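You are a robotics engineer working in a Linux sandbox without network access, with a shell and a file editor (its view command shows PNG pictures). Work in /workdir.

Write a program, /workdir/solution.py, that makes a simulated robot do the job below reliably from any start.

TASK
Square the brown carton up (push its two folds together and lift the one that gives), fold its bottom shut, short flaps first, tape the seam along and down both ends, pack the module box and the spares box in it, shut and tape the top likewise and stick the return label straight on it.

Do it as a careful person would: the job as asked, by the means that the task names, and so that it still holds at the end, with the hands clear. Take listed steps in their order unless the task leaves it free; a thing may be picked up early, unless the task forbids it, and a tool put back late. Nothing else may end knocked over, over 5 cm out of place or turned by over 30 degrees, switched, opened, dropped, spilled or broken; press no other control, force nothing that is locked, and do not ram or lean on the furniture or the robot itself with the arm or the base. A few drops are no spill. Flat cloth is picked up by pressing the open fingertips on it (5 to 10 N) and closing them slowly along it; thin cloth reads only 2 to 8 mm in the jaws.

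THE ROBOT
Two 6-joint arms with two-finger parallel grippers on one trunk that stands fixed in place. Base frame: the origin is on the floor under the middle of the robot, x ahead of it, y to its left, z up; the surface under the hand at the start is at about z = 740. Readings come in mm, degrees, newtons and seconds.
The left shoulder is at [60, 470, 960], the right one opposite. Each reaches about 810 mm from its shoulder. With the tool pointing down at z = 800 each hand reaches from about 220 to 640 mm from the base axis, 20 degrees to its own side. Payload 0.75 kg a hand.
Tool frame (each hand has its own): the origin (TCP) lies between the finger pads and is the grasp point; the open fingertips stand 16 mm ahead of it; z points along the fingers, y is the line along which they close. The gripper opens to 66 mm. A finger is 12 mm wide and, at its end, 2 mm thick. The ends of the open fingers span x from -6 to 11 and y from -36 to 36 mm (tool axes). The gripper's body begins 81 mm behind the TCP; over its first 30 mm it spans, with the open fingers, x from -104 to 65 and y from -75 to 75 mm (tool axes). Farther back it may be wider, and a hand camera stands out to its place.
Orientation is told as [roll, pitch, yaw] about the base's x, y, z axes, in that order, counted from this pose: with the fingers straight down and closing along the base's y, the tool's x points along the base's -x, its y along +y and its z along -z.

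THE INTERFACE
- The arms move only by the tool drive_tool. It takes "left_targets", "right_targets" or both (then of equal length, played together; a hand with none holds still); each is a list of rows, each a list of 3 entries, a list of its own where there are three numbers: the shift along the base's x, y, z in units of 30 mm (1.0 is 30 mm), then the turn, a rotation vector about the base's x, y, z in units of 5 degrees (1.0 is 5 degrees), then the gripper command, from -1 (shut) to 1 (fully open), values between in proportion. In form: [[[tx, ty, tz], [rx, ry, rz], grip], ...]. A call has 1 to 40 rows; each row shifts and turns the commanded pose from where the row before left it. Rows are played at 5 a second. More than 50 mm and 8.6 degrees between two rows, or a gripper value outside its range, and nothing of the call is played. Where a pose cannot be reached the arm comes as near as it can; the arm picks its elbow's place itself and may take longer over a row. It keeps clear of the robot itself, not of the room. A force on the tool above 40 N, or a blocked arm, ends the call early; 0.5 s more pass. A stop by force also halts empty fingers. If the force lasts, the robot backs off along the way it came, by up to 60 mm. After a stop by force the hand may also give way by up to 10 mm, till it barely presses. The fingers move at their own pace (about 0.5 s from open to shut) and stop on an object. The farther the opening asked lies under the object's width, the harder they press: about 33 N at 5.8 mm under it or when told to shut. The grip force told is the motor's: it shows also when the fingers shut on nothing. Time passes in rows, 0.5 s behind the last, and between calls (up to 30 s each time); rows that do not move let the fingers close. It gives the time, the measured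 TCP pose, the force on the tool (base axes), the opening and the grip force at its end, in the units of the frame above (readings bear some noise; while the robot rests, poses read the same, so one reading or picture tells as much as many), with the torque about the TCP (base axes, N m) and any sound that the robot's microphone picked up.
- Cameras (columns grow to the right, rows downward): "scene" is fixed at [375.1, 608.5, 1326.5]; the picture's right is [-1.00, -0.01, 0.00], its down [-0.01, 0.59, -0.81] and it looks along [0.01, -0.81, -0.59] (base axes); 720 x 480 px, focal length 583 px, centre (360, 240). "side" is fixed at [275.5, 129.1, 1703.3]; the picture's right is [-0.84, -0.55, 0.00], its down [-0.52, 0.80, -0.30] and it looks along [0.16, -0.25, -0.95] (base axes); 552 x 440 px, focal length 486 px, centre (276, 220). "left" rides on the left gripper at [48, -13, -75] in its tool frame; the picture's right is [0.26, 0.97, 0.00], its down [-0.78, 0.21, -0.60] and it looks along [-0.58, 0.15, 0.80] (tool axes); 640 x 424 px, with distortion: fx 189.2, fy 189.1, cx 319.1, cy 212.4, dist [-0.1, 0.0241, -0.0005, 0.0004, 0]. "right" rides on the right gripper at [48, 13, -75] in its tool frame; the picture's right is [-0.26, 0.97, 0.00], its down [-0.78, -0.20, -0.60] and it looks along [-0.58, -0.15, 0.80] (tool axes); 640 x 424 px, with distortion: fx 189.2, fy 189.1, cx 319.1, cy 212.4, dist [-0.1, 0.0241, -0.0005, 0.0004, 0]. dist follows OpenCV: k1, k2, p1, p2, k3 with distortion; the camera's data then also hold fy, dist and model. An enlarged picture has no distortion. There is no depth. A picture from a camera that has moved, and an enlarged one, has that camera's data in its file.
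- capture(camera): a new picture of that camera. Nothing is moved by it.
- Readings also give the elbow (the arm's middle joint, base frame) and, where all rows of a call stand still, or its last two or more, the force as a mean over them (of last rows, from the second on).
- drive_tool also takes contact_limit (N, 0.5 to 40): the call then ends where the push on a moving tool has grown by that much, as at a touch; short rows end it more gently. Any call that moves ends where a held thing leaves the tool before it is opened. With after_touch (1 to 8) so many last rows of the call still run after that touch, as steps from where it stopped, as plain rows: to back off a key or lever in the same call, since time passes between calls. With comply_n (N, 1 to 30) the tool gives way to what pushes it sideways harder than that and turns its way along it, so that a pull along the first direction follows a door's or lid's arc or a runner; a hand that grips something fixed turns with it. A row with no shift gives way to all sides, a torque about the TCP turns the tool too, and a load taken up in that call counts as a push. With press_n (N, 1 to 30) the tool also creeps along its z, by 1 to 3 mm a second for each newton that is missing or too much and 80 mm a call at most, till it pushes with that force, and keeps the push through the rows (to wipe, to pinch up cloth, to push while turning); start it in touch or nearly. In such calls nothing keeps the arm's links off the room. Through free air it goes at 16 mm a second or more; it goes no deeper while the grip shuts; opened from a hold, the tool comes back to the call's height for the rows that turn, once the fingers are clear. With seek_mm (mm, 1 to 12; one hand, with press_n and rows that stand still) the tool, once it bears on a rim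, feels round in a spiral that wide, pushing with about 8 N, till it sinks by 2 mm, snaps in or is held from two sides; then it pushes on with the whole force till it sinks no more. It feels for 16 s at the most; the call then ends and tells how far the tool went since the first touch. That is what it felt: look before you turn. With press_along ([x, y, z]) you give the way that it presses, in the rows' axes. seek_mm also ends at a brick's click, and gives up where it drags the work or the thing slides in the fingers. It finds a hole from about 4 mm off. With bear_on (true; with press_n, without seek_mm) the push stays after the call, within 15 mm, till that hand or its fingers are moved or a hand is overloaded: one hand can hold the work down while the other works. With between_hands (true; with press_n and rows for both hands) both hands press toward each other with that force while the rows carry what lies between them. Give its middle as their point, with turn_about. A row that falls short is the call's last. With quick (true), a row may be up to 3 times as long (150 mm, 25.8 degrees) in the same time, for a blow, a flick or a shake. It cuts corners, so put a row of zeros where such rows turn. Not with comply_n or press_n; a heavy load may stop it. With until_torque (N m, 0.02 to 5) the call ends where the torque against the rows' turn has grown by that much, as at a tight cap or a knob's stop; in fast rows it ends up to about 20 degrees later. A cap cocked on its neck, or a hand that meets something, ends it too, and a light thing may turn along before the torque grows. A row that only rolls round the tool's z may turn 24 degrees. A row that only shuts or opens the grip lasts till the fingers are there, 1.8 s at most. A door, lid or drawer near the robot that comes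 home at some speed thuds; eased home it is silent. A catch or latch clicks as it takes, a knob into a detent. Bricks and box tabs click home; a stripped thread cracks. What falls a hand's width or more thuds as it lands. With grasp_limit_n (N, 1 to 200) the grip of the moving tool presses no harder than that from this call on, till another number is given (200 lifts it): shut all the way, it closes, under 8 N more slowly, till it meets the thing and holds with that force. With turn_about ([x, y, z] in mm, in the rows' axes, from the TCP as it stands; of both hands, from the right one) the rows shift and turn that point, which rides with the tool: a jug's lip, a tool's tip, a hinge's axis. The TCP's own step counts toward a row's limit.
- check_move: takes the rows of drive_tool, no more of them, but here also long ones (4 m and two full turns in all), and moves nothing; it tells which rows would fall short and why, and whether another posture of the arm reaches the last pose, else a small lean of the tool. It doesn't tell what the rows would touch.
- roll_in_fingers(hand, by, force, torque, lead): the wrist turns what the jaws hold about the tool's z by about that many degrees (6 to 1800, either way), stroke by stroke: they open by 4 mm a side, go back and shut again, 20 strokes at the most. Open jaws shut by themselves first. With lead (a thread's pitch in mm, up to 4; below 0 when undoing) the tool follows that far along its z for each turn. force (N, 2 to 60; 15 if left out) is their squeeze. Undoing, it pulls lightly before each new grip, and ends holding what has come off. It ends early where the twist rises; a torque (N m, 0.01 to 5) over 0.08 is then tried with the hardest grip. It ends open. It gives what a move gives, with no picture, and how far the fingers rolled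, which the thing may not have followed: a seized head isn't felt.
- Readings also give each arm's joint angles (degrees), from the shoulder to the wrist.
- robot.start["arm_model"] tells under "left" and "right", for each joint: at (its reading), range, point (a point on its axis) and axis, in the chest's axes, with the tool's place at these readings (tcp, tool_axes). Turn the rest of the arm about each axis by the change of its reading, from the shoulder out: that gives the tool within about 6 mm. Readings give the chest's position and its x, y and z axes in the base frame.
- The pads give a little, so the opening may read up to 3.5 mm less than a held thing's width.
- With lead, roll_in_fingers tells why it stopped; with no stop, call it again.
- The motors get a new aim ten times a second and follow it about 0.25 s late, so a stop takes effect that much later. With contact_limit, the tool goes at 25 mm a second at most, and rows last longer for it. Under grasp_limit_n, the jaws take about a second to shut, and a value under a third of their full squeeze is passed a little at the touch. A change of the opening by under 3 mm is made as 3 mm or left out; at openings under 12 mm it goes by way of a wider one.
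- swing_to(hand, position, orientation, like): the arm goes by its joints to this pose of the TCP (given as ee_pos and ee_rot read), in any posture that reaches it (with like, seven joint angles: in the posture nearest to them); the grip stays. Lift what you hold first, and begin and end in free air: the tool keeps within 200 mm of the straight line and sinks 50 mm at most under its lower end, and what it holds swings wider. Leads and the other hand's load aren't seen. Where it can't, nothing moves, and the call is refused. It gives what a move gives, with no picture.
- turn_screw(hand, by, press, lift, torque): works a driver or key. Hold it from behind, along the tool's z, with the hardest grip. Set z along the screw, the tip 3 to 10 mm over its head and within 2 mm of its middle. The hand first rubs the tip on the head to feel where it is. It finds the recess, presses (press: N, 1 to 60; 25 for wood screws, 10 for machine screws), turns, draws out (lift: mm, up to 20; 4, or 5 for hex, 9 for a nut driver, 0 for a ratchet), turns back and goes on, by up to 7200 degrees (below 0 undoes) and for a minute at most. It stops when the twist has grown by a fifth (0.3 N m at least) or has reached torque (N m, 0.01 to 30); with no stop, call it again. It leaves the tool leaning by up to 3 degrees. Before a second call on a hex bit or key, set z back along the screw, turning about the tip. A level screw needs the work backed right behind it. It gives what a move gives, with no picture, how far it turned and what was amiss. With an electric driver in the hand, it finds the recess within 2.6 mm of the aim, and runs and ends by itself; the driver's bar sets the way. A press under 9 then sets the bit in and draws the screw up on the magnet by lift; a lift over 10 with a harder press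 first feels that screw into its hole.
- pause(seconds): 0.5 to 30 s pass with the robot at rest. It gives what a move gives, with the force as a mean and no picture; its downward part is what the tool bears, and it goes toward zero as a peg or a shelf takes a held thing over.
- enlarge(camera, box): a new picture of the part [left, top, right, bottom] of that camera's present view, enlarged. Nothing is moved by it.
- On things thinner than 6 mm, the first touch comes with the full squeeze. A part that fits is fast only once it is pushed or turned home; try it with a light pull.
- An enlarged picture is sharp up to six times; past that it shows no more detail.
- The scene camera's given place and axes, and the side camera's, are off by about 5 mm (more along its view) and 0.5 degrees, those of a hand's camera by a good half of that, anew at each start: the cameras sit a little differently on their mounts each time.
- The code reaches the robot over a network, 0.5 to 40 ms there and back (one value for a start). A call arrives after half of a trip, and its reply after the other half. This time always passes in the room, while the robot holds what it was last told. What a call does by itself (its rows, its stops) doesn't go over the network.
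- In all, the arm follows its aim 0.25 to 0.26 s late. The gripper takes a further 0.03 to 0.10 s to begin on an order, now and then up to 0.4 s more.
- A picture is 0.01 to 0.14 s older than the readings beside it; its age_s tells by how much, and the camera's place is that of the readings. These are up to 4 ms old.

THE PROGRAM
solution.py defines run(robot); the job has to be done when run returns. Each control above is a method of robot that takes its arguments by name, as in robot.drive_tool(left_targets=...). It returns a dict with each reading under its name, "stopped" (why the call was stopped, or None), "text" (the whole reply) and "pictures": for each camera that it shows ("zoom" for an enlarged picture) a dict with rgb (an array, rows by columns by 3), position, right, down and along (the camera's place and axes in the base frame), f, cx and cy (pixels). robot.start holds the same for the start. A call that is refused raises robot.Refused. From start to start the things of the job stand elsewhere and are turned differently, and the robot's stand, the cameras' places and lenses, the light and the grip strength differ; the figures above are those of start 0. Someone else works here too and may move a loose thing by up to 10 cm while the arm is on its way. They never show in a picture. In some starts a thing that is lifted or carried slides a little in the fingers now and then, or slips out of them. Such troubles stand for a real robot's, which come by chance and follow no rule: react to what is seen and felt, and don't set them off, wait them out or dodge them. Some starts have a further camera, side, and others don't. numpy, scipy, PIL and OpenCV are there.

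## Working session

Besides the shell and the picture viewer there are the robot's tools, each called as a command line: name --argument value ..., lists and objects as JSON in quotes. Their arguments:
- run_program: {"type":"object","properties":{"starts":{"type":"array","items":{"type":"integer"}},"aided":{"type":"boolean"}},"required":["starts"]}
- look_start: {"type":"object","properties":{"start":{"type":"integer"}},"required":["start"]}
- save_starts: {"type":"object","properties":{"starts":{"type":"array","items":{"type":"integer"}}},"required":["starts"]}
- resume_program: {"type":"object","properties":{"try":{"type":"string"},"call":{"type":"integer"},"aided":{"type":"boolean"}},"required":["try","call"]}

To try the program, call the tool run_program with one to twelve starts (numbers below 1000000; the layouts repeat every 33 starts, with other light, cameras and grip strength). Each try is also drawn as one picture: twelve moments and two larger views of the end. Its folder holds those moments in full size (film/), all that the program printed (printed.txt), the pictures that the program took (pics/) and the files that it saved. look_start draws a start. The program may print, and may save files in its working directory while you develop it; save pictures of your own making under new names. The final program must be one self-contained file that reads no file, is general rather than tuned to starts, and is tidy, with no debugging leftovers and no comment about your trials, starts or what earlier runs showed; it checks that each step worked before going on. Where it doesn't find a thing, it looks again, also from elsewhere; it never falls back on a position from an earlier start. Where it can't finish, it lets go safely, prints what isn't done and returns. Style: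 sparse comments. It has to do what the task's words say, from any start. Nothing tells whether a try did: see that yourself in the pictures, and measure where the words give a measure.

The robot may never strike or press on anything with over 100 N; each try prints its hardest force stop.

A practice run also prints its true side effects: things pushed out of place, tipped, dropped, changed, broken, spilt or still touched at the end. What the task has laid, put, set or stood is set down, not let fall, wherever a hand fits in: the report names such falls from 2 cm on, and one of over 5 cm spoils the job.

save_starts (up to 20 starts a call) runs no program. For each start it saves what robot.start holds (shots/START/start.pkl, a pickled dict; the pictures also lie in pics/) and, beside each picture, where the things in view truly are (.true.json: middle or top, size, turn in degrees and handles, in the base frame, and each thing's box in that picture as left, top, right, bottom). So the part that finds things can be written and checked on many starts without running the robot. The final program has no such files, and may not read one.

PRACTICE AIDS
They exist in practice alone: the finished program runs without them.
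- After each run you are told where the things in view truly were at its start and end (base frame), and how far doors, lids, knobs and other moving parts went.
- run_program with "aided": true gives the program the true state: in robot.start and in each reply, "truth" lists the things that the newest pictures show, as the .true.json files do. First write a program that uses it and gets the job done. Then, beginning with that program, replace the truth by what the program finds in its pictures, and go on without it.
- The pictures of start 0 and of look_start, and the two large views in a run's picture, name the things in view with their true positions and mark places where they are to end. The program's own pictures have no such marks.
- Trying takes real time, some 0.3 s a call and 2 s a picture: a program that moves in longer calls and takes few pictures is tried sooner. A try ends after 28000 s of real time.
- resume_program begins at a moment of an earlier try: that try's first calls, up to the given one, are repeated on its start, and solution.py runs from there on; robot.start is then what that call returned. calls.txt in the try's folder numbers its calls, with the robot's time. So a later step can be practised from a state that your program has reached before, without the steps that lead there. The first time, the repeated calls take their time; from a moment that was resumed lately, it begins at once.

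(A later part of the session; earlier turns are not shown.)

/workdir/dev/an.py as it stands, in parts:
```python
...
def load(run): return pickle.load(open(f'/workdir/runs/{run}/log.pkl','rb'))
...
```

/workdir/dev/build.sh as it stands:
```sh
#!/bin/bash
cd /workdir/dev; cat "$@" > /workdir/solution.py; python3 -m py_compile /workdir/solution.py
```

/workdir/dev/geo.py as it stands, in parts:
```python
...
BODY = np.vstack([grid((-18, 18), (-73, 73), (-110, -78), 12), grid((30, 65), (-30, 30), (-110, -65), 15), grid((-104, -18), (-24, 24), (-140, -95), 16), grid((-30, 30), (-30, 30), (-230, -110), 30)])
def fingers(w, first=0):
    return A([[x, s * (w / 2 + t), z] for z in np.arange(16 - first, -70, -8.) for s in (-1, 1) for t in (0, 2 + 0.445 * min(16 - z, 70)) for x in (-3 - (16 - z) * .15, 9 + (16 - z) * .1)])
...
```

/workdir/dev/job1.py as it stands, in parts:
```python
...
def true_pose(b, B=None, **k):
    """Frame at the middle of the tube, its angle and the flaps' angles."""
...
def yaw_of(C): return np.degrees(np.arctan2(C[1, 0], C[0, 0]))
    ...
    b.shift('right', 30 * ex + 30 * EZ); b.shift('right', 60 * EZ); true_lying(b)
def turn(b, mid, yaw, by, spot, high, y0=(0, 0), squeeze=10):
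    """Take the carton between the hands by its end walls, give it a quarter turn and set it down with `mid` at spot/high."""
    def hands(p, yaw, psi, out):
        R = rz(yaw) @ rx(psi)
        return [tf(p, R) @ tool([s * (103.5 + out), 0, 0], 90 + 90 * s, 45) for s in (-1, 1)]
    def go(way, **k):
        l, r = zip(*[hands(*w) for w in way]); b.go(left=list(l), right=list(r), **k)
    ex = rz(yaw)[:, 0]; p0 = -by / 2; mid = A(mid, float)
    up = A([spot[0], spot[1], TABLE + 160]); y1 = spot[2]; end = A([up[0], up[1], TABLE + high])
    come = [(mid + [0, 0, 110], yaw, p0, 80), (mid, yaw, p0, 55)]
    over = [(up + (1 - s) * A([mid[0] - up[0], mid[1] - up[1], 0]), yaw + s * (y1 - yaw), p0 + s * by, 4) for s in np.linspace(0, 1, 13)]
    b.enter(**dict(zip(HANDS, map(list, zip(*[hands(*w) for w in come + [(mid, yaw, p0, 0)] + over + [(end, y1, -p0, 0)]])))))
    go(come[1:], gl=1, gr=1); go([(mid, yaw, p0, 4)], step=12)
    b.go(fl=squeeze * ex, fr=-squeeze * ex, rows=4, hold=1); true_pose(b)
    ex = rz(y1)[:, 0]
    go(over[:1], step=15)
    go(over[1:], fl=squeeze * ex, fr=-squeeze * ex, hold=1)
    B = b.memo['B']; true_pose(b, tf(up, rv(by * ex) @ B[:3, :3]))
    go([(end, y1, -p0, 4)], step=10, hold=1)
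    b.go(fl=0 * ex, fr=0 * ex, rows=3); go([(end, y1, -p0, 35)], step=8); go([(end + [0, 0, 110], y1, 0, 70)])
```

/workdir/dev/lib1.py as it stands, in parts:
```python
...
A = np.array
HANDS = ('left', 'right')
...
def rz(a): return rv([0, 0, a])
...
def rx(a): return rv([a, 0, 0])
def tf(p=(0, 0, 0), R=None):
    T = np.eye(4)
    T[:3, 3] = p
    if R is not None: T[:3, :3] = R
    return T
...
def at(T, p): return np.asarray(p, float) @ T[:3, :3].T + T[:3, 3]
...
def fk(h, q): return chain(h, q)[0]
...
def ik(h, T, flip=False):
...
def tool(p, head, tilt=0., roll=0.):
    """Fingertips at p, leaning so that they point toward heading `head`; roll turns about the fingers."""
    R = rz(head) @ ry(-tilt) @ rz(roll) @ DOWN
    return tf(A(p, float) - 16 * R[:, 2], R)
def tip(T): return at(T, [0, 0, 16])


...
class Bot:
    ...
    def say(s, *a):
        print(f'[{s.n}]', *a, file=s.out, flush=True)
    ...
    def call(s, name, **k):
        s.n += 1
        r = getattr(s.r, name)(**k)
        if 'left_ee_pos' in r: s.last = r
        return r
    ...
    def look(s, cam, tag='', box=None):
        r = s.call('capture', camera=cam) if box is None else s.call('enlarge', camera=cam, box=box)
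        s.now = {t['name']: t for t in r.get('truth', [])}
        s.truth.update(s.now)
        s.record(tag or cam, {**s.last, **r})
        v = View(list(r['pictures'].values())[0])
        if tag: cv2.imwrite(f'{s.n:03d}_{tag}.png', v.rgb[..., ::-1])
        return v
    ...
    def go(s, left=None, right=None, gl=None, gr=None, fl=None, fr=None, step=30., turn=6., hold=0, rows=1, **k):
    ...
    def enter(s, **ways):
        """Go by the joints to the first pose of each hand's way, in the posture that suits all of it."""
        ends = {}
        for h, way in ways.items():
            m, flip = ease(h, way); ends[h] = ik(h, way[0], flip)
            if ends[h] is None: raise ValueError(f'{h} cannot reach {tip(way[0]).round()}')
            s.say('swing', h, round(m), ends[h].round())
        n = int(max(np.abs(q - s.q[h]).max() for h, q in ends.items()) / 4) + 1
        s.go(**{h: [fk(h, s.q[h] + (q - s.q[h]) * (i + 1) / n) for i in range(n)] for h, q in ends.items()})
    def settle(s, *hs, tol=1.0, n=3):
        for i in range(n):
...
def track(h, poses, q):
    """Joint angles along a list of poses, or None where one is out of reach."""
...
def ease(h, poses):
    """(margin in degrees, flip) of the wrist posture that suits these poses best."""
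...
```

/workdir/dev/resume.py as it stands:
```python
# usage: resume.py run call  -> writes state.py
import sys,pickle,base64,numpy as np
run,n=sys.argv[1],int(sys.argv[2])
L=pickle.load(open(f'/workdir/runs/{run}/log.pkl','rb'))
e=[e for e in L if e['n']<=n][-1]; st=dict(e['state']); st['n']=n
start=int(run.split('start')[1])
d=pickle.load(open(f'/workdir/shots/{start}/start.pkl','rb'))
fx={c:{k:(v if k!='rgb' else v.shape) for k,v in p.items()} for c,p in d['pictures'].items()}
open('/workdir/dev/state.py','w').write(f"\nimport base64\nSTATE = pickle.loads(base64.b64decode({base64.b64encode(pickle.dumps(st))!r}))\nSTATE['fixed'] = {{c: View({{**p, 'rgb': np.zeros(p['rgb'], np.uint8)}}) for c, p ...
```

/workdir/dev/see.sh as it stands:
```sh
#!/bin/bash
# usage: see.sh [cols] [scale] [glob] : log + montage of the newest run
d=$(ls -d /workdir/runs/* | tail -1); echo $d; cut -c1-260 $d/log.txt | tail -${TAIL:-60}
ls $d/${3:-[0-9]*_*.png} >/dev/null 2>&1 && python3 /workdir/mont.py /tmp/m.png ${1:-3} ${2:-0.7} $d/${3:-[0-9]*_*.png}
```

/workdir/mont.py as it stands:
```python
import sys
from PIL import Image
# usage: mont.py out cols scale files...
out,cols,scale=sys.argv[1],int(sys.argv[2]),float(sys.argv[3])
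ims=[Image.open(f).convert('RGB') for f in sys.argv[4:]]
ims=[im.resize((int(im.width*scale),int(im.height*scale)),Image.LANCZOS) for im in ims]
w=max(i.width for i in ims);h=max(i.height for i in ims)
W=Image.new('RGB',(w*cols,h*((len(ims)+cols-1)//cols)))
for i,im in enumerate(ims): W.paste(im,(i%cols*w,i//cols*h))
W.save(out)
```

```bash
cd /workdir/dev; TAIL=200 ./see.sh 4 0.55 | grep -A4 -B1 tilt | grep -v "B \[" | cut -c1-130
```

```text
[5] r [ 359 -242 754] e[-0 0 0] 0d F[6 6 5] w0.0
[5] tilt 0 0
[6] r [ 356 -267 754] e[-3 5 -0] 1d F[5 8 4] w0.0
[7] TRUE C[ 356 -184  742] y-90 t0 bb=0 bt=0 fb=0 ft=0 lb=0 lt=0 lw=2 rb=-0 rt=-0 rw=2
[8] r [ 359 -273 821] e[ 0 -1 -3] 0d F[ 1 2 -6] w0.0
--
[12] r [ 366 -261 761] e[ 1 -0 0] 0d F[-3 -1 7] w0.0
[12] tilt 45 0
[13] r [ 373 -239 760] e[ 7 -8 0] 1d F[-6 -8 16] w0.0
[14] TRUE C[ 364 -162  742] y-90 t0 bb=0 bt=0 fb=0 ft=0 lb=0 lt=0 lw=2 rb=-0 rt=-0 rw=2
[15] r [ 362 -232 823] e[-4 -1 -7] 1d F[ 0 1 -6] w0.0
--
[20] r [ 368 -241 755] e[ 0 -0 0] 0d F[-2 -1 6] w0.0
[20] tilt 45 180
[21] r [ 366 -265 755] e[-2 5 0] 1d F[6 6 3] w0.0
[22] TRUE C[ 363 -183  742] y-91 t0 bb=0 bt=0 fb=0 ft=0 lb=0 lt=0 lw=2 rb=-0 rt=-0 rw=2
[23] r [ 366 -272 820] e[-1 -1 -5] 1d F[ 6 1 -6] w0.0
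--
[28] r [ 361 -263 754] e[-0 0 0] 1d F[-0 -0 8] w0.0
[28] tilt 35 90
[29] r [ 368 -241 754] e[ 7 -8 0] 1d F[-5 -8 14] w0.0
[30] TRUE C[ 372 -163  742] y-91 t0 bb=0 bt=0 fb=0 ft=0 lb=0 lt=0 lw=2 rb=-0 rt=-0 rw=2
[31] r [ 360 -233 820] e[-2 -0 -4] 1d F[-1 1 -7] w0.0
--
[38] r [ 395 -227 807] e[-1 -0 0] 1d F[ 6 4 11] w0.0
[38] tilt 0 0
[39] r [ 390 -261 799] e[-7 -4 -8] 2d F[ 8 6 -4] w0.0
[40] r [ 392 -231 802] e[-4 -5 -5] 1d F[-8 -6 0] w0.0
[41] TRUE C[ 371 -162  742] y-92 t0 bb=0 bt=0 fb=0 ft=0 lb=0 lt=0 lw=2 rb=-0 rt=-0 rw=2
--
[46] r [ 374 -241 761] e[ 0 -1 0] 1d F[-0 2 1] w0.0
[46] tilt 45 0
[47] r [ 372 -269 761] e[-2 2 0] 1d F[4 4 1] w0.0
[48] r [ 377 -249 761] e[ 3 -8 0] 2d F[-6 -6 12] w0.0
[49] TRUE C[ 378 -168  742] y-93 t0 bb=0 bt=0 fb=0 ft=0 lb=0 lt=0 lw=2 rb=-0 rt=-0 rw=2
--
[55] r [ 375 -248 755] e[-0 -1 -1] 2d F[-0 2 1] w0.0
[55] tilt 45 180
[56] r [ 372 -277 755] e[-4 1 -1] 2d F[ 6 4 -1] w0.0
[57] r [ 379 -257 755] e[ 3 -9 -1] 2d F[-5 -6 12] w0.0
[58] TRUE C[ 382 -176  742] y-93 t0 bb=0 bt=0 fb=0 ft=0 lb=0 lt=0 lw=2 rb=-0 rt=-0 rw=2
--
[64] r [ 378 -256 755] e[-2 -2 -1] 1d F[-0 -0 -2] w0.0
[64] tilt 35 90
[65] r [ 375 -283 755] e[-4 1 -2] 2d F[ 7 3 -2] w0.0
[66] r [ 380 -260 755] e[ 0 -6 -2] 1d F[-7 -5 9] w0.0
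[67] TRUE C[ 384 -187  742] y-94 t0 bb=0 bt=0 fb=0 ft=0 lb=0 lt=0 lw=2 rb=-0 rt=-0 rw=2
```

```bash
cd /workdir/dev; cat lay.py; python3 lay.py; ls -t /tmp/*.png | head -3
```

```text
import json,glob,numpy as np,cv2
def lay(s):
    t={}
    for f in glob.glob(f'/workdir/shots/{s}/pics/*.true.json'): t.update({x['name']:x for x in json.load(open(f))['things']})
    return t
if __name__=='__main__':
    ims=[]
    for s in range(33):
        t=lay(s); im=np.full((150,270,3),255,np.uint8)
        P=lambda p:np.c_[(500-np.array(p)[:,1])*.2,(850-np.array(p)[:,0])*.2].astype(np.int32)
        def rect(c,yaw,x0,x1,y0,y1,col):
            a=np.radians(yaw);R=np.array([[np.cos(a),-np.sin(a)],[np.sin(a),np.cos(a)]])
            cv2.fillPoly(im,[P(np.array([[x0,y0],[x1,y0],[x1,y1],[x0,y1]])@R.T+c[:2])],col)
        for x in (200,300,400,500,600): cv2.line(im,(0,int((850-x)*.2)),(270,int((850-x)*.2)),(225,225,225))
        for y in (0,-470,470): cv2.line(im,(int((500-y)*.2),0),(int((500-y)*.2),150),(225,225,225))
        for n,x in t.items():
            if n=='brown carton': rect(x['centre'],x['yaw'],-103,243,-119,119,(90,140,190))
            elif 'carton' not in n and 'size' in x and 'label'!=n[-5:]:
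                col={'module box':(180,140,230),'spares box':(60,160,60),'label feeder':(50,50,50),'blue tape gun':(220,120,30),'leaflet':(170,170,170)}.get(n,(0,0,255))
                rect(x['centre'],x['yaw'],-x['size'][0]/2,x['size'][0]/2,-x['size'][1]/2,x['size'][1]/2,col)
        cv2.putText(im,str(s),(2,14),0,.5,(0,0,0)); cv2.rectangle(im,(0,0),(269,149),(0,0,0)); ims.append(im)
    ims+=[ims[0]*0]*2
    cv2.imwrite('/tmp/m.png',np.vstack([np.hstack(ims[i:i+5]) for i in range(0,35,5)]))
/tmp/m.png
/tmp/m2.png
```

View /tmp/m.png

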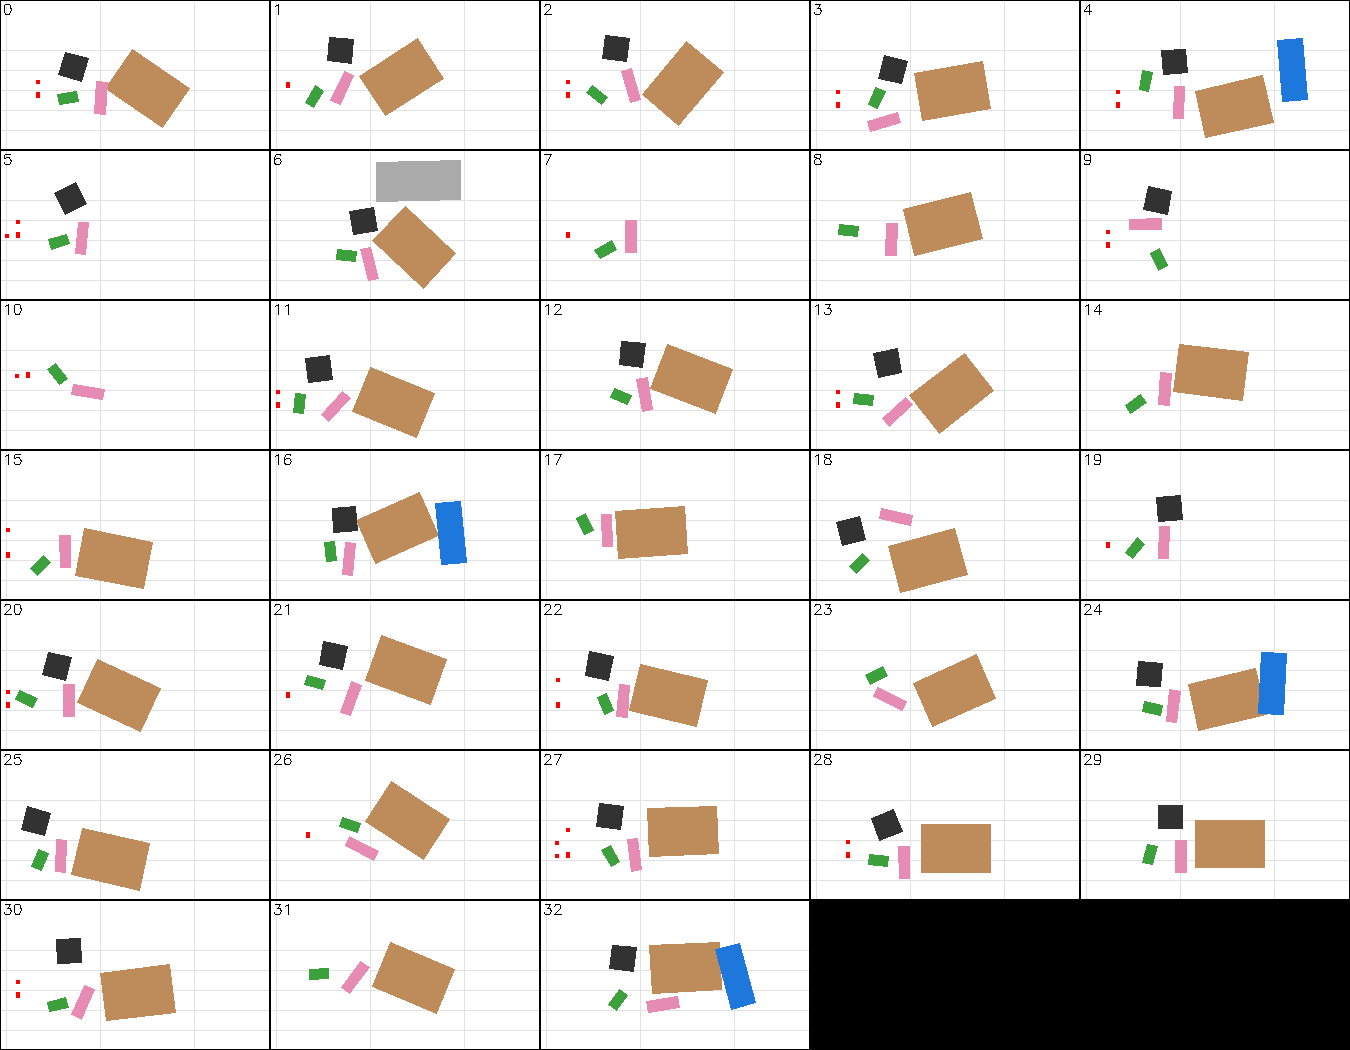

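```bash
cd /workdir/dev; cat > /tmp/a.py <<'E'
exec(open('/workdir/dev/lib1.py').read()); exec(open('/workdir/dev/geo.py').read())
def hands(p, yaw, psi, out, al):
    R = rz(yaw) @ rx(psi)
    return [tf(p, R) @ tool([s * (103.5 + out), 0, 0], 90 + 90 * s, 90-al, 180) for s in (-1, 1)]
for al in (25,35):
  for x,y,yaw in((360,-160,-90),(380,-100,-90),(380,-40,-90),(440,-100,-90),(400,-100,-75)):
    way=[hands([x,y,810],yaw,45,50,al),hands([x,y,810],yaw,45,0,al)]+[hands([x,y,900],yaw,p,0,al) for p in range(45,-46,-15)]+[hands([x,y,860],yaw,-45,0,al),hands([x,y,860],yaw,-45,40,al)]
    for i,h in enumerate(HANDS):
        P=[w[i] for w in way]; m,f=ease(h,P)
        if m<-90: print(al,x,y,yaw,h,'no'); continue
        Q=track(h,P,ik(h,P[0],f))
        print(al,x,y,yaw,h[0],round(m),f,Q.min(0).round(),Q.max(0).round(),(tip(P[1])-216*P[1][:3,2]).round(), round(min(at(T,BODY)[:,2].min() for T in P)))
E
python3 /tmp/a.py; grep -o "left hand out of reach.*" ../runs/039_start28/log.txt; python3 - <<'E'
import pickle
for e in pickle.load(open('/workdir/runs/039_start28/log.pkl','rb')):
    if e['n']==39: print([l for l in e['r']['text'].split('\n') if 'reach' in l])
E
```

```text
25 360 -160 -90 l 19 False [ 39.  30.  82.  88.  31. -36.] [ 55.  48. 115. 156.  64. 106.] [295. 139. 875.] 760
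25 360 -160 -90 r 32 False [ -9.  11. 117.  62.  64. -45.] [  3.  34. 146. 110.  86.  83.] [ 295. -459.  875.] 760
25 380 -100 -90 l 25 False [ 31.  26.  89.  86.  37. -36.] [ 47.  45. 121. 148.  69. 102.] [315. 199. 875.] 760
25 380 -100 -90 r 33 False [  5.  14. 111.  69.  58. -41.] [ 15.  35. 139. 121.  83.  88.] [ 315. -399.  875.] 760
25 380 -40 -90 l 30 False [ 24.  21.  98.  83.  43. -37.] [ 40.  40. 129. 143.  73.  97.] [315. 259. 875.] 760
25 380 -40 -90 r 33 False [ 13.  16. 107.  76.  52. -40.] [ 27.  37. 136. 132.  79.  91.] [ 315. -339.  875.] 760
25 440 -100 -90 l 18 False [ 27.  32.  72.  80.  38. -27.] [ 41.  52. 110. 137.  72. 111.] [375. 199. 875.] 760
25 440 -100 -90 r 28 False [  4.  21.  95.  68.  58. -31.] [ 13.  42. 127. 115.  86.  95.] [ 375. -399.  875.] 760
25 400 -100 -75 l -4 False [ 36.  23. 103. 104.  28. -47.] [ 56.  40. 127. 179.  58.  92.] [260. 172. 875.] 760
25 400 -100 -75 r 22 False [  2.  25.  82.  60.  68. -23.] [ 12.  48. 118.  95.  98.  97.] [ 415. -406.  875.] 760
35 360 -160 -90 l 3 False [ 39.  27.  72.  71.  16. -46.] [ 59.  50. 115. 172.  67. 120.] [272. 120. 898.] 778
35 360 -160 -90 r 28 False [ -5.   3. 111.  54.  51. -47.] [  8.  31. 150. 123.  87.  90.] [ 272. -440.  898.] 778
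35 380 -100 -90 l 13 False [ 31.  23.  80.  71.  23. -41.] [ 51.  46. 123. 162.  71. 114.] [292. 180. 898.] 778
35 380 -100 -90 r 30 False [  7.   7. 104.  60.  44. -44.] [ 21.  35. 144. 134.  84.  96.] [ 292. -380.  898.] 778
35 380 -40 -90 l 19 False [ 25.  17.  90.  71.  29. -41.] [ 45.  41. 132. 156.  75. 107.] [292. 240. 898.] 778
35 380 -40 -90 r 28 False [ 15.  11. 100.  66.  37. -43.] [ 33.  37. 140. 145.  80. 101.] [ 292. -320.  898.] 778
35 440 -100 -90 l 15 False [ 28.  28.  61.  66.  24. -33.] [ 45.  55. 113. 149.  77. 122.] [352. 180. 898.] 778
35 440 -100 -90 r 28 False [  6.  15.  87.  59.  45. -34.] [ 17.  42. 132. 125.  88. 103.] [ 352. -380.  898.] 778
35 400 -100 -75 left no
35 400 -100 -75 r 21 False [  5.  19.  75.  52.  56. -26.] [ 14.  49. 124. 103. 100. 102.] [ 388. -394.  898.] 778
left hand out of reach, approached as far as the arm can: row 4 (row 4: the arm can't take that pose from this posture; short by 6.0 mm and 3.0 degree
["left hand out of reach, approached as far as the arm can: row 4 (row 4: the arm can't take that pose from this posture; short by 6.0 mm and 3.0 degrees)"]
```

```bash
cd /workdir/dev; python3 - <<'E'
s=open('job1.py').read()
s=s.replace("tool([s * (103.5 + out), 0, 0], 90 + 90 * s, 45)","tool([s * (105 + out), 0, 0], 90 + 90 * s, 60, 180)")
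s=s.replace("squeeze=10","squeeze=6")
s=s.replace("go([(mid, yaw, p0, 4)], step=12)","go([(mid, yaw, p0, 20)], step=12); b.settle(*HANDS); true_pose(b); go([(mid, yaw, p0, 4)], step=4, hold=1); true_pose(b)")
s=s.replace("(mid + [0, 0, 110], yaw, p0, 80)","(mid + [0, 0, 130], yaw, p0, 80)")
open('job1.py','w').write(s)
s=open('lib1.py').read()
s=s.replace("""        s.go(**{h: [fk(h, s.q[h] + (q - s.q[h]) * (i + 1) / n) for i in range(n)] for h, q in ends.items()})
""","""        ways = {h: [fk(h, s.q[h] + (q - s.q[h]) * (i + 1) / n) for i in range(n)] for h, q in ends.items()}
        s.say('swing', 'lowest', {h: round(min(at(T, np.vstack([BODY, fingers(66)]))[:, 2].min() for T in w)) for h, w in ways.items()})
        s.go(**ways)
""")
open('lib1.py','w').write(s)
E
cat > t_b.py <<'E'
def main(b):
    B, a, f = true_pose(b)
    turn(b, B[:3, 3], yaw_of(B), -90, (390, -90, -90), 120)
    true_pose(b)
E
python3 resume.py 039_start28 32; ./build.sh lib1.py state.py geo.py job1.py t_b.py; python3 dry.py 039_start28 32
```

```text
[33] swing left 15 [ 49.  16. 119. 139.  29. -20.]
[33] swing right 29 [-18.  -1. 145.  82.  70. -11.]
[33] swing lowest {'left': 901, 'right': 901}
dry ok
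```

resume_program --try "039_start28" --call 32 --aided true

```text
start 28: the program ran to its end; ended at 76 s after 20 calls; force stops 1, the hardest at 40 N; side effects: none; picture: runs/041_start28/film.png
truly, at the start (base frame, mm): brown carton middle [359.0, -160.0, 742.0], turned -90.0 degrees; module box middle [288.0, 29.0, 755.0], turned 1.0 degrees; brown carton inside top [317.0, -160.0, 813.0], turned -90.0 degrees; spares box middle [296.0, 159.0, 756.0], turned -97.0 degrees; return label middle [446.0, 105.0, 815.0], turned -68.0 degrees; label feeder middle [477.0, 117.0, 777.0], turned -68.0 degrees; brown carton back wall middle [358.0, -300.0, 751.0], turned to 178.0 degrees (shut 90.0, open 0.0); brown carton left wall middle [359.0, -130.0, 748.0], turned to 2.0 degrees (shut 90.0, open 0.0); brown carton back bottom flap middle [274.0, -300.0, 751.0], turned to 0.0 degrees (shut 90.0, open 0.0); brown carton back top flap middle [442.0, -301.0, 751.0], turned to 0.0 degrees (shut 90.0, open 0.0); brown carton right wall middle [358.0, -330.0, 744.0], turned to 2.0 degrees (shut 90.0, open 0.0); brown carton front bottom flap middle [275.0, -160.0, 742.0], turned to 0.0 degrees (shut 90.0, open 0.0); brown carton left bottom flap middle [279.0, -130.0, 748.0], turned to 0.0 degrees (shut 90.0, open 0.0); power socket middle [325.0, 310.0, 749.0], turned 3.0 degrees; guide pin middle [390.0, 310.0, 753.0], turned -87.0 degrees; brown carton front top flap middle [443.0, -161.0, 742.0], turned to 0.0 degrees (shut 90.0, open 0.0)
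truly, at the end (base frame, mm): brown carton middle [337.0, -86.0, 742.0], turned -88.0 degrees; module box middle [283.0, 41.0, 755.0], turned 2.0 degrees; brown carton inside top [295.0, -87.0, 813.0], turned -88.0 degrees; spares box middle [296.0, 159.0, 756.0], turned -97.0 degrees; return label middle [446.0, 92.0, 815.0], turned -62.0 degrees; brown carton back top flap middle [424.0, -169.0, 854.0], turned to 1.6 degrees (shut 90.0, open 0.0); brown carton back wall middle [340.0, -172.0, 855.0], turned to 128.3 degrees (shut 90.0, open 0.0); brown carton right top flap middle [422.0, -228.0, 797.0], turned to -1.3 degrees (shut 90.0, open 0.0); brown carton right wall middle [342.0, -230.0, 798.0], turned to 51.7 degrees (shut 90.0, open 0.0); brown carton back bottom flap middle [256.0, -175.0, 855.0], turned to 0.1 degrees (shut 90.0, open 0.0); brown carton right bottom flap middle [262.0, -233.0, 797.0], turned to 0.1 degrees (shut 90.0, open 0.0); brown carton left top flap middle [414.0, -25.0, 800.0], turned to 0.0 degrees (shut 90.0, open 0.0); label feeder middle [475.0, 108.0, 777.0], turned -62.0 degrees; brown carton left wall middle [335.0, -28.0, 800.0], turned to 51.7 degrees (shut 90.0, open 0.0); brown carton left bottom flap middle [255.0, -30.0, 800.0], turned to -0.0 degrees (shut 90.0, open 0.0); brown carton front top flap middle [420.0, -83.0, 742.0], turned to 1.2 degrees (shut 90.0, open 0.0)
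truly, parts that move: brown carton back wall turns from 90 (shut) to 0 (open) degrees: 178 at the start, 45 to 178 on the way, 128.3 at the end; brown carton left wall turns from 90 (shut) to 0 (open) degrees: 2 at the start, 2 to 135 on the way, 51.7 at the end; brown carton back bottom flap turns from 90 (shut) to 0 (open) degrees: 0 at the start, 0 to 0.1 on the way, 0.1 at the end; brown carton back top flap turns from 90 (shut) to 0 (open) degrees: 0 at the start, 0 to 9.8 on the way, 1.6 at the end; brown carton right wall turns from 90 (shut) to 0 (open) degrees: 2 at the start, 2 to 135 on the way, 51.7 at the end; brown carton front bottom flap turns from 90 (shut) to 0 (open) degrees: 0 at the start, 0 to 0 on the way, 0 at the end; brown carton left bottom flap turns from 90 (shut) to 0 (open) degrees: 0 at the start, 0 to 0 on the way, -0 at the end; brown carton front top flap turns from 90 (shut) to 0 (open) degrees: 0 at the start, 0 to 5 on the way, 1.2 at the end
```

```bash
cd /workdir/dev; TAIL=48 ./see.sh 4 0.55 | cut -c1-170
```

```text
/workdir/runs/041_start28
[33] TRUE C[ 362 -157  742] y-91 t0 bb=0 bt=0 lb=0 lt=0 lw=79 rb=-0 rt=-0 rw=79
[33] B [ 362. -170.  812.] X [-0.02 -1.   -0.  ] Y [ 1.   -0.02 -0.  ] 79.2 res 0.7
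[33] swing left 15 [ 49.  16. 119. 139.  29. -19.]
[33] swing right 29 [-18.  -1. 145.  82.  70. -11.]
[33] swing lowest {'left': 901, 'right': 901}
[34] l [365 17 941] e[-0 2 -2] 0d F[1 0 3] w0.0 | r [ 357 -354 942] e[-1 1 -0] 0d F[ 7 -3 -3] w0.0
[35] l [362 -9 811] e[-3 1 -1] 1d F[-3 5 5] w65.5 | r [ 358 -331 813] e[-1 -1 0] 0d F[-4 0 5] w65.8
[36] l [369 -37 809] e[ 4 8 -3] 2d F[-9 14 8] w65.5 | r [ 357 -296 812] e[-2 -1 -1] 0d F[ 3 -1 1] w65.8
[37] l [366 -46 811] e[ 1 -1 -1] 1d F[-9 14 5] w65.5 | r [ 360 -295 811] e[ 1 0 -1] 1d F[-4 -1 4] w65.8
[38] l [363 -47 812] e[-2 -2 -0] 1d F[ 2 -1 -5] w65.5 | r [ 359 -295 811] e[-1 0 -1] 0d F[4 1 0] w65.8
[39] l [358 -50 812] e[-6 -5 -0] 2d F[ 2 -5 -7] w65.5 | r [ 359 -294 813] e[-1 1 1] 0d F[2 0 0] w65.8
[40] TRUE C[ 362 -157  742] y-91 t0 bb=0 bt=0 fb=0 ft=0 lb=0 lt=0 lw=79 rb=-0 rt=-0 rw=79
[40] B [ 362. -170.  813.] X [-0.02 -1.   -0.  ] Y [ 1.   -0.02 -0.  ] 79.2 res 0.7
[41] l [362 -64 817] e[-2 -3 5] 3d F[-4 9 5] w65.5 | r [ 361 -280 814] e[ 1 -1 1] 1d F[ 2 -3 2] w65.8
[42] TRUE C[ 376 -156  742] y-82 t0 bb=0 bt=0 fb=0 ft=0 lb=0 lt=0 lw=80 rb=0 rt=-0 rw=80
[42] B [ 377. -167.  812.] X [ 0.14 -0.99 -0.  ] Y [0.99 0.14 0.  ] 80.1 res 0.6
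[43] l [351 -74 821] e[-13 -13  8] 4d F[-2 6 3] w65.5 | r [ 355 -274 813] e[-4 5 1] 1d F[ 4 -2 -6] w65.8
[44] TRUE C[ 376 -160  766] y-82 t14 bb=0 bt=0 fb=0 ft=0 lb=0 lt=0 lw=66 rb=0 rt=-0 rw=66
[44] B [ 378. -172.  836.] X [ 0.13 -0.96  0.24] Y [ 0.99  0.13 -0.  ] 65.6 res 0.5
[45] l [349 -74 903] e[-15 -13  3] 4d F[ 6 -8 -7] w65.5 | r [ 353 -272 903] e[-7 8 3] 2d F[ 2 -1 -8] w65.8
[46] l [377  4 909] e[-13 -15  9] 3d F[-8 6 3] w65.5 | r [ 394 -194 909] e[4 5 9] 2d F[-5 -4 7] w65.2
[47] TRUE C[ 358 -107  743] y-94 t2 bb=0 bt=10 ft=2 lb=-0 lt=-0 lw=74 rb=0 rt=-0 rw=74
[47] B [ 359. -126.  812.] X [-0.07 -1.   -0.  ] Y [ 1.   -0.07 -0.03] 74.1 res 0.9
[48] l [376  4 871] e[-14 -15 11] 3d F[ 4 -3 -7] w65.5 | r [ 406 -193 907] e[16 6 47] 7d F[5 1 2] w64.8 stopped: stopped in row 5 (right hand): the force on the tool pass
[49] l [378  4 876] e[ 2 -1 5] 1d F[ 2 -1 -6] w65.5 | r [ 406 -193 907] e[-0 -0 -0] 0d F[-4 -1 -1] w65.5
[50] l [393 48 873] e[ 3 -2 13] 2d F[11 -7 -7] w65.5 | r [ 390 -230 865] e[-0 -0 5] 1d F[1 0 4] w66.0
[51] l [392 83 984] e[ 2 -2 14] 2d F[10 -6 -3] w65.5 | r [ 388 -267 971] e[-2 -2 1] 1d F[ 9 0 -2] w66.0
[52] TRUE C[337 -86 742] y-88 t0 bb=0 bt=2 ft=1 lb=-0 lt=0 lw=52 rb=0 rt=-1 rw=52
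[52] B [ 338. -129.  799.] X [ 0.04 -1.   -0.  ] Y [ 1.    0.04 -0.  ] 51.7 res 0.7
```

```bash
cd /workdir/dev; cat > t_b.py <<'E'
def main(b):
    ex = A([0, -1., 0])
    b.look('right', 'r'); b.look('left', 'l')
    for f in (2, 4, 6):
        b.go(fl=f * ex, fr=-f * ex, rows=4, hold=1); true_pose(b, tag='')
        b.look('right', 'r'); b.look('left', 'l')
E
python3 resume.py 041_start28 42; ./build.sh lib1.py state.py geo.py job1.py t_b.py; tail -3 ../runs/041_start28/calls.txt | cut -c1-100
```

```text
50 73.9 s drive_tool
51 76.1 s drive_tool
52 76.1 s enlarge
```

resume_program --try "041_start28" --call 42 --aided true

```text
start 28: the program ran to its end; ended at 65 s after 14 calls; force stops 0; side effects: rc carton right is still touched; rc carton left is still touched; rc label is still touched; picture: runs/042_start28/film.png
truly, at the start (base frame, mm): brown carton middle [359.0, -160.0, 742.0], turned -90.0 degrees; module box middle [288.0, 29.0, 755.0], turned 1.0 degrees; brown carton inside top [317.0, -160.0, 813.0], turned -90.0 degrees; spares box middle [296.0, 159.0, 756.0], turned -97.0 degrees; return label middle [446.0, 105.0, 815.0], turned -68.0 degrees; label feeder middle [477.0, 117.0, 777.0], turned -68.0 degrees; brown carton back wall middle [358.0, -300.0, 751.0], turned to 178.0 degrees (shut 90.0, open 0.0); brown carton left wall middle [359.0, -130.0, 748.0], turned to 2.0 degrees (shut 90.0, open 0.0); brown carton back bottom flap middle [274.0, -300.0, 751.0], turned to 0.0 degrees (shut 90.0, open 0.0); brown carton back top flap middle [442.0, -301.0, 751.0], turned to 0.0 degrees (shut 90.0, open 0.0); brown carton right wall middle [358.0, -330.0, 744.0], turned to 2.0 degrees (shut 90.0, open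 0.0); brown carton front bottom flap middle [275.0, -160.0, 742.0], turned to 0.0 degrees (shut 90.0, open 0.0); brown carton left bottom flap middle [279.0, -130.0, 748.0], turned to 0.0 degrees (shut 90.0, open 0.0); power socket middle [325.0, 310.0, 749.0], turned 3.0 degrees; guide pin middle [390.0, 310.0, 753.0], turned -87.0 degrees; brown carton front top flap middle [443.0, -161.0, 742.0], turned to 0.0 degrees (shut 90.0, open 0.0)
truly, at the end (base frame, mm): brown carton middle [377.0, -159.0, 767.0], turned -82.0 degrees; module box middle [283.0, 40.0, 755.0], turned 1.0 degrees; spares box middle [296.0, 159.0, 756.0], turned -97.0 degrees; return label middle [447.0, 92.0, 822.0], turned -62.0 degrees; brown carton left wall middle [365.0, -74.0, 813.0], turned to 65.1 degrees (shut 90.0, open 0.0); brown carton right bottom flap middle [313.0, -280.0, 862.0], turned to 0.0 degrees (shut 90.0, open 0.0); brown carton right wall middle [392.0, -269.0, 862.0], turned to 65.1 degrees (shut 90.0, open 0.0); brown carton left bottom flap middle [286.0, -85.0, 813.0], turned to 0.0 degrees (shut 90.0, open 0.0); brown carton left top flap middle [444.0, -63.0, 813.0], turned to 0.0 degrees (shut 90.0, open 0.0); brown carton right top flap middle [471.0, -259.0, 862.0], turned to -0.0 degrees (shut 90.0, open 0.0); brown carton front bottom flap middle [294.0, -171.0, 767.0], turned to 0.0 degrees (shut 90.0, open 0.0); brown carton back bottom flap middle [297.0, -195.0, 908.0], turned to 0.0 degrees (shut 90.0, open 0.0); brown carton back wall middle [380.0, -184.0, 908.0], turned to 114.9 degrees (shut 90.0, open 0.0); brown carton back top flap middle [463.0, -172.0, 908.0], turned to 0.0 degrees (shut 90.0, open 0.0); label feeder middle [475.0,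 108.0, 777.0], turned -62.0 degrees; blue tape gun middle [513.0, -564.0, 769.0], turned 6.0 degrees
truly, parts that move: brown carton back wall turns from 90 (shut) to 0 (open) degrees: 178 at the start, 99.9 to 178 on the way, 114.9 at the end; brown carton left wall turns from 90 (shut) to 0 (open) degrees: 2 at the start, 2 to 80.1 on the way, 65.1 at the end; brown carton back bottom flap turns from 90 (shut) to 0 (open) degrees: 0 at the start, 0 to 0 on the way, 0 at the end; brown carton back top flap turns from 90 (shut) to 0 (open) degrees: 0 at the start, 0 to 0 on the way, 0 at the end; brown carton right wall turns from 90 (shut) to 0 (open) degrees: 2 at the start, 2 to 80.1 on the way, 65.1 at the end; brown carton front bottom flap turns from 90 (shut) to 0 (open) degrees: 0 at the start, 0 to 0 on the way, 0 at the end; brown carton left bottom flap turns from 90 (shut) to 0 (open) degrees: 0 at the start, 0 to 0 on the way, 0 at the end; brown carton front top flap turns from 90 (shut) to 0 (open) degrees: 0 at the start, 0 to 0 on the way, 0 at the end
```

```bash
cd /workdir/dev; TAIL=48 ./see.sh 4 0.55 | cut -c1-170
```

```text
/workdir/runs/042_start28
[45] l [361 -66 817] e[-3 -5 5] 3d F[-5 10 5] w65.5 | r [ 359 -280 813] e[-1 -1 1] 1d F[ 1 -1 -2] w65.8
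[46] TRUE C[ 373 -162  747] y-85 t3 bb=0 blue tape gun[ 513 -564  769] y6.0 t0 bt=0 fb=0 lb=0 lt=0 lw=80 rb=0 rt=-0 rw=80
[46] B [ 374. -170.  818.] X [ 0.09 -0.99  0.05] Y [ 1.    0.09 -0.  ] 79.6 res 0.5
[49] l [356 -70 819] e[-8 -9 6] 3d F[-4 8 4] w65.5 | r [ 357 -277 813] e[-3 3 1] 1d F[ 2 -2 -2] w65.8
[50] TRUE C[ 375 -161  759] y-84 t10 bb=0 blue tape gun[ 513 -564  769] y6.0 t0 bt=0 fb=0 lb=0 lt=0 lw=71 rb=0 rt=-0 rw=71
[50] B [ 376. -171.  830.] X [ 0.11 -0.98  0.17] Y [0.99 0.11 0.  ] 71.0 res 0.7
[53] l [351 -74 820] e[-13 -13  8] 4d F[-3 7 3] w65.5 | r [ 354 -274 813] e[-5 5 1] 1d F[ 0 -2 -1] w65.8
[54] TRUE C[ 377 -159  767] y-82 t14 bb=0 blue tape gun[ 513 -564  769] y6.0 t0 bt=0 fb=0 lb=0 lt=0 lw=65 rb=0 rt=-0 rw=65
[54] B [ 379. -172.  838.] X [ 0.13 -0.96  0.25] Y [0.99 0.14 0.  ] 65.1 res 0.7
```

View /tmp/m.png

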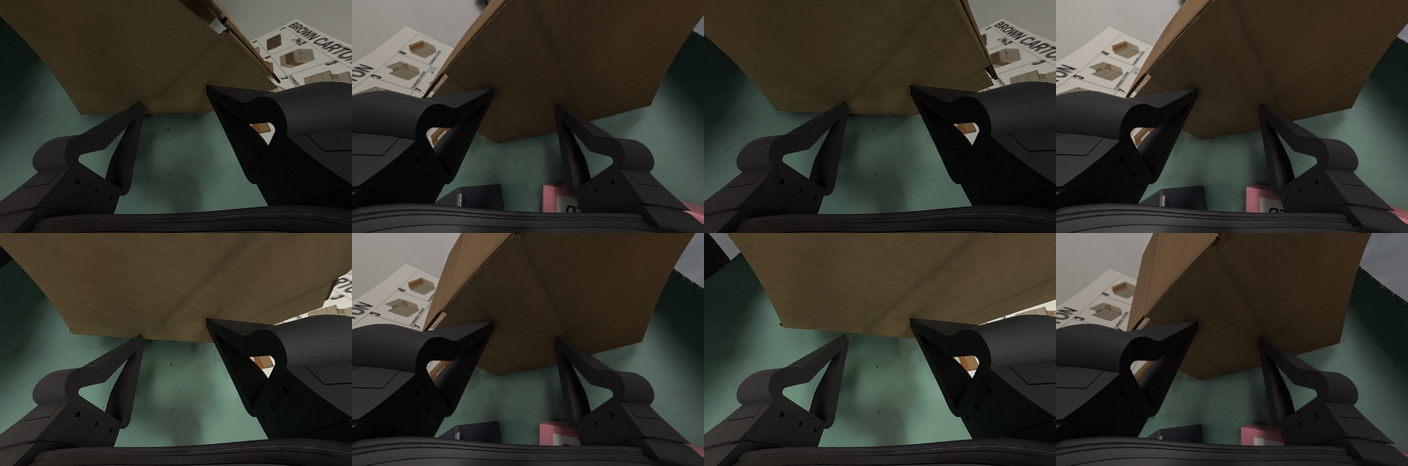

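```bash
cd /workdir/dev; cat > t_b.py <<'E'
def main(b):
    b.go(left=tool([330, 200, 980], -60, 20, 0))
    for head in (0, 20):
      for y in (-60, -160):
        for roll in (90, -90):
            P = lambda x, z=878: tool([x, y, z], head, 90, roll)
            b.enter(right=[P(470, 1050), P(470), P(400)])
            rows = [[[0, 0, -(1050 - 878) / 30], [0, 0, 0], 1]] + [[[-10 / 30, 0, 0], [0, 0, 0], 1]] * 20
            r = b.call('check_move', right_targets=rows); b.say('CHECK', head, y, roll, r['text'][:260].replace('\n', ' '))
E
python3 resume.py 039_start28 32; ./build.sh lib1.py state.py geo.py job1.py t_b.py; python3 dry.py 039_start28 32 | tail -20
```

```text
[33] swing right 21 [  65.   28.   92.   77.  -68. -148.]
[33] swing lowest {'right': 901}
[36] swing right 21 [ 65.  28.  92.  77. -68.  32.]
[36] swing lowest {'right': 975}
[39] swing right 30 [  58.   14.  114. -111.   65.   43.]
[39] swing lowest {'right': 875}
[42] swing right 30 [  58.   14.  114. -111.   65. -137.]
[42] swing lowest {'right': 943}
[45] swing right 27 [  58.   18.  107.   54.  -51. -131.]
[45] swing lowest {'right': 875}
[48] swing right 27 [ 58.  18. 107.  54. -51.  49.]
[48] swing lowest {'right': 975}
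dry ok
```

resume_program --try "039_start28" --call 32 --aided false

```text
start 28: the program ran to its end; ended at 130 s after 25 calls; force stops 0; side effects: none; picture: runs/043_start28/film.png
truly, at the start (base frame, mm): brown carton middle [359.0, -160.0, 742.0], turned -90.0 degrees; module box middle [288.0, 29.0, 755.0], turned 1.0 degrees; brown carton inside top [317.0, -160.0, 813.0], turned -90.0 degrees; spares box middle [296.0, 159.0, 756.0], turned -97.0 degrees; return label middle [446.0, 105.0, 815.0], turned -68.0 degrees; label feeder middle [477.0, 117.0, 777.0], turned -68.0 degrees; brown carton back wall middle [358.0, -300.0, 751.0], turned to 178.0 degrees (shut 90.0, open 0.0); brown carton left wall middle [359.0, -130.0, 748.0], turned to 2.0 degrees (shut 90.0, open 0.0); brown carton back bottom flap middle [274.0, -300.0, 751.0], turned to 0.0 degrees (shut 90.0, open 0.0); brown carton back top flap middle [442.0, -301.0, 751.0], turned to 0.0 degrees (shut 90.0, open 0.0); brown carton right wall middle [358.0, -330.0, 744.0], turned to 2.0 degrees (shut 90.0, open 0.0); brown carton front bottom flap middle [275.0, -160.0, 742.0], turned to 0.0 degrees (shut 90.0, open 0.0); brown carton left bottom flap middle [279.0, -130.0, 748.0], turned to 0.0 degrees (shut 90.0, open 0.0); power socket middle [325.0, 310.0, 749.0], turned 3.0 degrees; guide pin middle [390.0, 310.0, 753.0], turned -87.0 degrees; brown carton front top flap middle [443.0, -161.0, 742.0], turned to 0.0 degrees (shut 90.0, open 0.0)
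truly, at the end (base frame, mm): brown carton middle [352.0, -142.0, 742.0], turned -88.0 degrees; module box middle [283.0, 40.0, 755.0], turned 1.0 degrees; spares box middle [296.0, 159.0, 756.0], turned -97.0 degrees; return label middle [446.0, 105.0, 815.0], turned -68.0 degrees; brown carton back top flap middle [437.0, -166.0, 883.0], turned to 0.0 degrees (shut 90.0, open 0.0); brown carton back wall middle [353.0, -168.0, 883.0], turned to 100.8 degrees (shut 90.0, open 0.0); brown carton back bottom flap middle [269.0, -171.0, 883.0], turned to 0.0 degrees (shut 90.0, open 0.0); brown carton right top flap middle [436.0, -255.0, 812.0], turned to -0.0 degrees (shut 90.0, open 0.0); brown carton left top flap middle [430.0, -51.0, 813.0], turned to 0.0 degrees (shut 90.0, open 0.0); power socket middle [325.0, 310.0, 749.0], turned 3.0 degrees; guide pin middle [390.0, 310.0, 753.0], turned -87.0 degrees; brown carton right wall middle [356.0, -257.0, 812.0], turned to 79.2 degrees (shut 90.0, open 0.0); label feeder middle [477.0, 117.0, 777.0], turned -68.0 degrees; brown carton left wall middle [350.0, -54.0, 813.0], turned to 79.2 degrees (shut 90.0, open 0.0); capacitor middle [320.0, 365.0, 753.0], turned -95.0 degrees; guide pin middle [450.0, 310.0, 753.0], turned -95.0 degrees
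truly, parts that move: brown carton back wall turns from 90 (shut) to 0 (open) degrees: 178 at the start, 100.8 to 178 on the way, 100.8 at the end; brown carton left wall turns from 90 (shut) to 0 (open) degrees: 2 at the start, 2 to 79.2 on the way, 79.2 at the end; brown carton back bottom flap turns from 90 (shut) to 0 (open) degrees: 0 at the start, 0 to 0 on the way, 0 at the end; brown carton back top flap turns from 90 (shut) to 0 (open) degrees: 0 at the start, 0 to 0 on the way, 0 at the end; brown carton right wall turns from 90 (shut) to 0 (open) degrees: 2 at the start, 2 to 79.2 on the way, 79.2 at the end; brown carton front bottom flap turns from 90 (shut) to 0 (open) degrees: 0 at the start, 0 to 0 on the way, 0 at the end; brown carton left bottom flap turns from 90 (shut) to 0 (open) degrees: 0 at the start, 0 to 0 on the way, 0 at the end; brown carton front top flap turns from 90 (shut) to 0 (open) degrees: 0 at the start, 0 to 0 on the way, 0 at the end
```

```bash
cd /workdir/dev; d=$(ls -d ../runs/* | tail -1); grep -v lowest $d/log.txt | cut -c1-250
```

```text
[33] l [330 200 979] e[-0 -0 -1] 1d F[ 7 -6 1] w0.0
[33] swing right 21 [  65.   28.   92.   77.  -68. -148.]
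[34] r [ 481 -63 1046] e[-2 2 -0] 1d F[ -4 -11  1] w0.0
[35] r [ 468 -58 1050] e[-2 2 0] 1d F[-5 -9 2] w0.0
[36] CHECK 0 -60 90 right hand would fall short: row 19, 20, 21 (row 19: the arm would meet the robot's body; short by 6.0 mm and 0.0 degrees; no clear posture reaches the last pose from here; it does with the tool turned by [0.0, 21.0, -22.0] degree
[36] swing right 21 [ 65.  28.  92.  77. -68.  32.]
[37] r [ 469 -58 1049] e[-1 2 -1] 0d F[-4 -8 0] w0.0
[38] r [ 469 -58 1049] e[-1 2 -1] 1d F[-1 -3 2] w0.0
[39] CHECK 0 -60 -90 right hand would fall short: row 19, 20, 21 (row 19: the arm would meet the robot's body; short by 6.0 mm and 0.0 degrees; no clear posture reaches the last pose from here; it does with the tool turned by [0.0, 30.0, 0.0] degrees
[39] swing right 30 [  58.   14.  114. -111.   65.   43.]
[40] r [405 -83 896] e[-1 2 -6] 1d F[ 6 10 -4] w0.0
[41] r [ 469 -159 1043] e[-1 1 -7] 1d F[ 6 9 -3] w0.0
[42] CHECK 0 -160 90 right hand would fall short: row 19, 20, 21 (row 19: the arm would meet the robot's body; short by 6.0 mm and 0.0 degrees; no clear posture reaches the last pose from here; it does with the tool turned by [0.0, 21.0, -22.0] degre
[42] swing right 30 [  58.   14.  114. -111.   65. -137.]
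[43] r [ 470 -161 1048] e[ 0 -1 -2] 0d F[ 0 1 -0] w0.0
[44] r [ 470 -160 1049] e[-0 -0 -1] 1d F[2 5 0] w0.0
[45] CHECK 0 -160 -90 right hand would fall short: row 19, 20, 21 (row 19: the arm would meet the robot's body; short by 5.0 mm and 0.0 degrees; no clear posture reaches the last pose from here; it does with the tool turned by [-1.0, 30.0, -1.0] degr
[45] swing right 27 [  58.   18.  107.   54.  -51. -131.]
[46] r [ 424  8 1026] e[-1 1 -3] 1d F[-5 -8 2] w0.0
[47] r [ 469 -57 1048] e[-1 3 -2] 1d F[-3 -6 2] w0.0
[48] CHECK 20 -60 90 right hand would fall short: row 19, 20, 21 (row 19: the arm would meet the robot's body; short by 9.0 mm and 0.0 degrees; no clear posture reaches the last pose from here; it does with the tool turned by [-7.0, 20.0, -22.0] degr
[48] swing right 27 [ 58.  18. 107.  54. -51.  49.]
[49] r [ 470 -57 1050] e[0 3 0] 1d F[-1 -2 2] w0.0
[50] r [ 471 -59 1049] e[ 1 1 -1] 1d F[-1 -4 2] w0.0
[51] CHECK 20 -60 -90 right hand would fall short: row 19, 20, 21 (row 19: the arm would meet the robot's body; short by 4.0 mm and 0.0 degrees; no clear posture reaches the last pose from here; it does with the tool turned by [-11.0, 28.0, -1.0] deg
[51] swing right 25 [  49.    6.  126. -141.   50.   62.]
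[52] r [ 429 -142 915] e[-1 1 -5] 1d F[ 8 8 -3] w0.0
[53] r [ 470 -158 1043] e[ 0 2 -7] 1d F[ 6 7 -4] w0.0
[54] CHECK 20 -160 90 right hand would fall short: row 19, 20, 21 (row 19: the arm would meet the robot's body; short by 9.0 mm and 0.0 degrees; no clear posture reaches the last pose from here; it does with the tool turned by [-7.0, 19.0, -22.0] deg
[54] swing right 25 [  49.    6.  126. -141.   50. -118.]
[55] r [ 470 -161 1050] e[ 0 -1 -0] 1d F[1 1 2] w0.0
[56] r [ 470 -160 1051] e[-0 -0 1] 1d F[ 1 1 -0] w0.0
[57] CHECK 20 -160 -90 right hand would fall short: row 19, 20, 21 (row 19: the arm would meet the robot's body; short by 5.0 mm and 0.0 degrees; no clear posture reaches the last pose from here; it does with the tool turned by [-11.0, 28.0, -1.0] de
```

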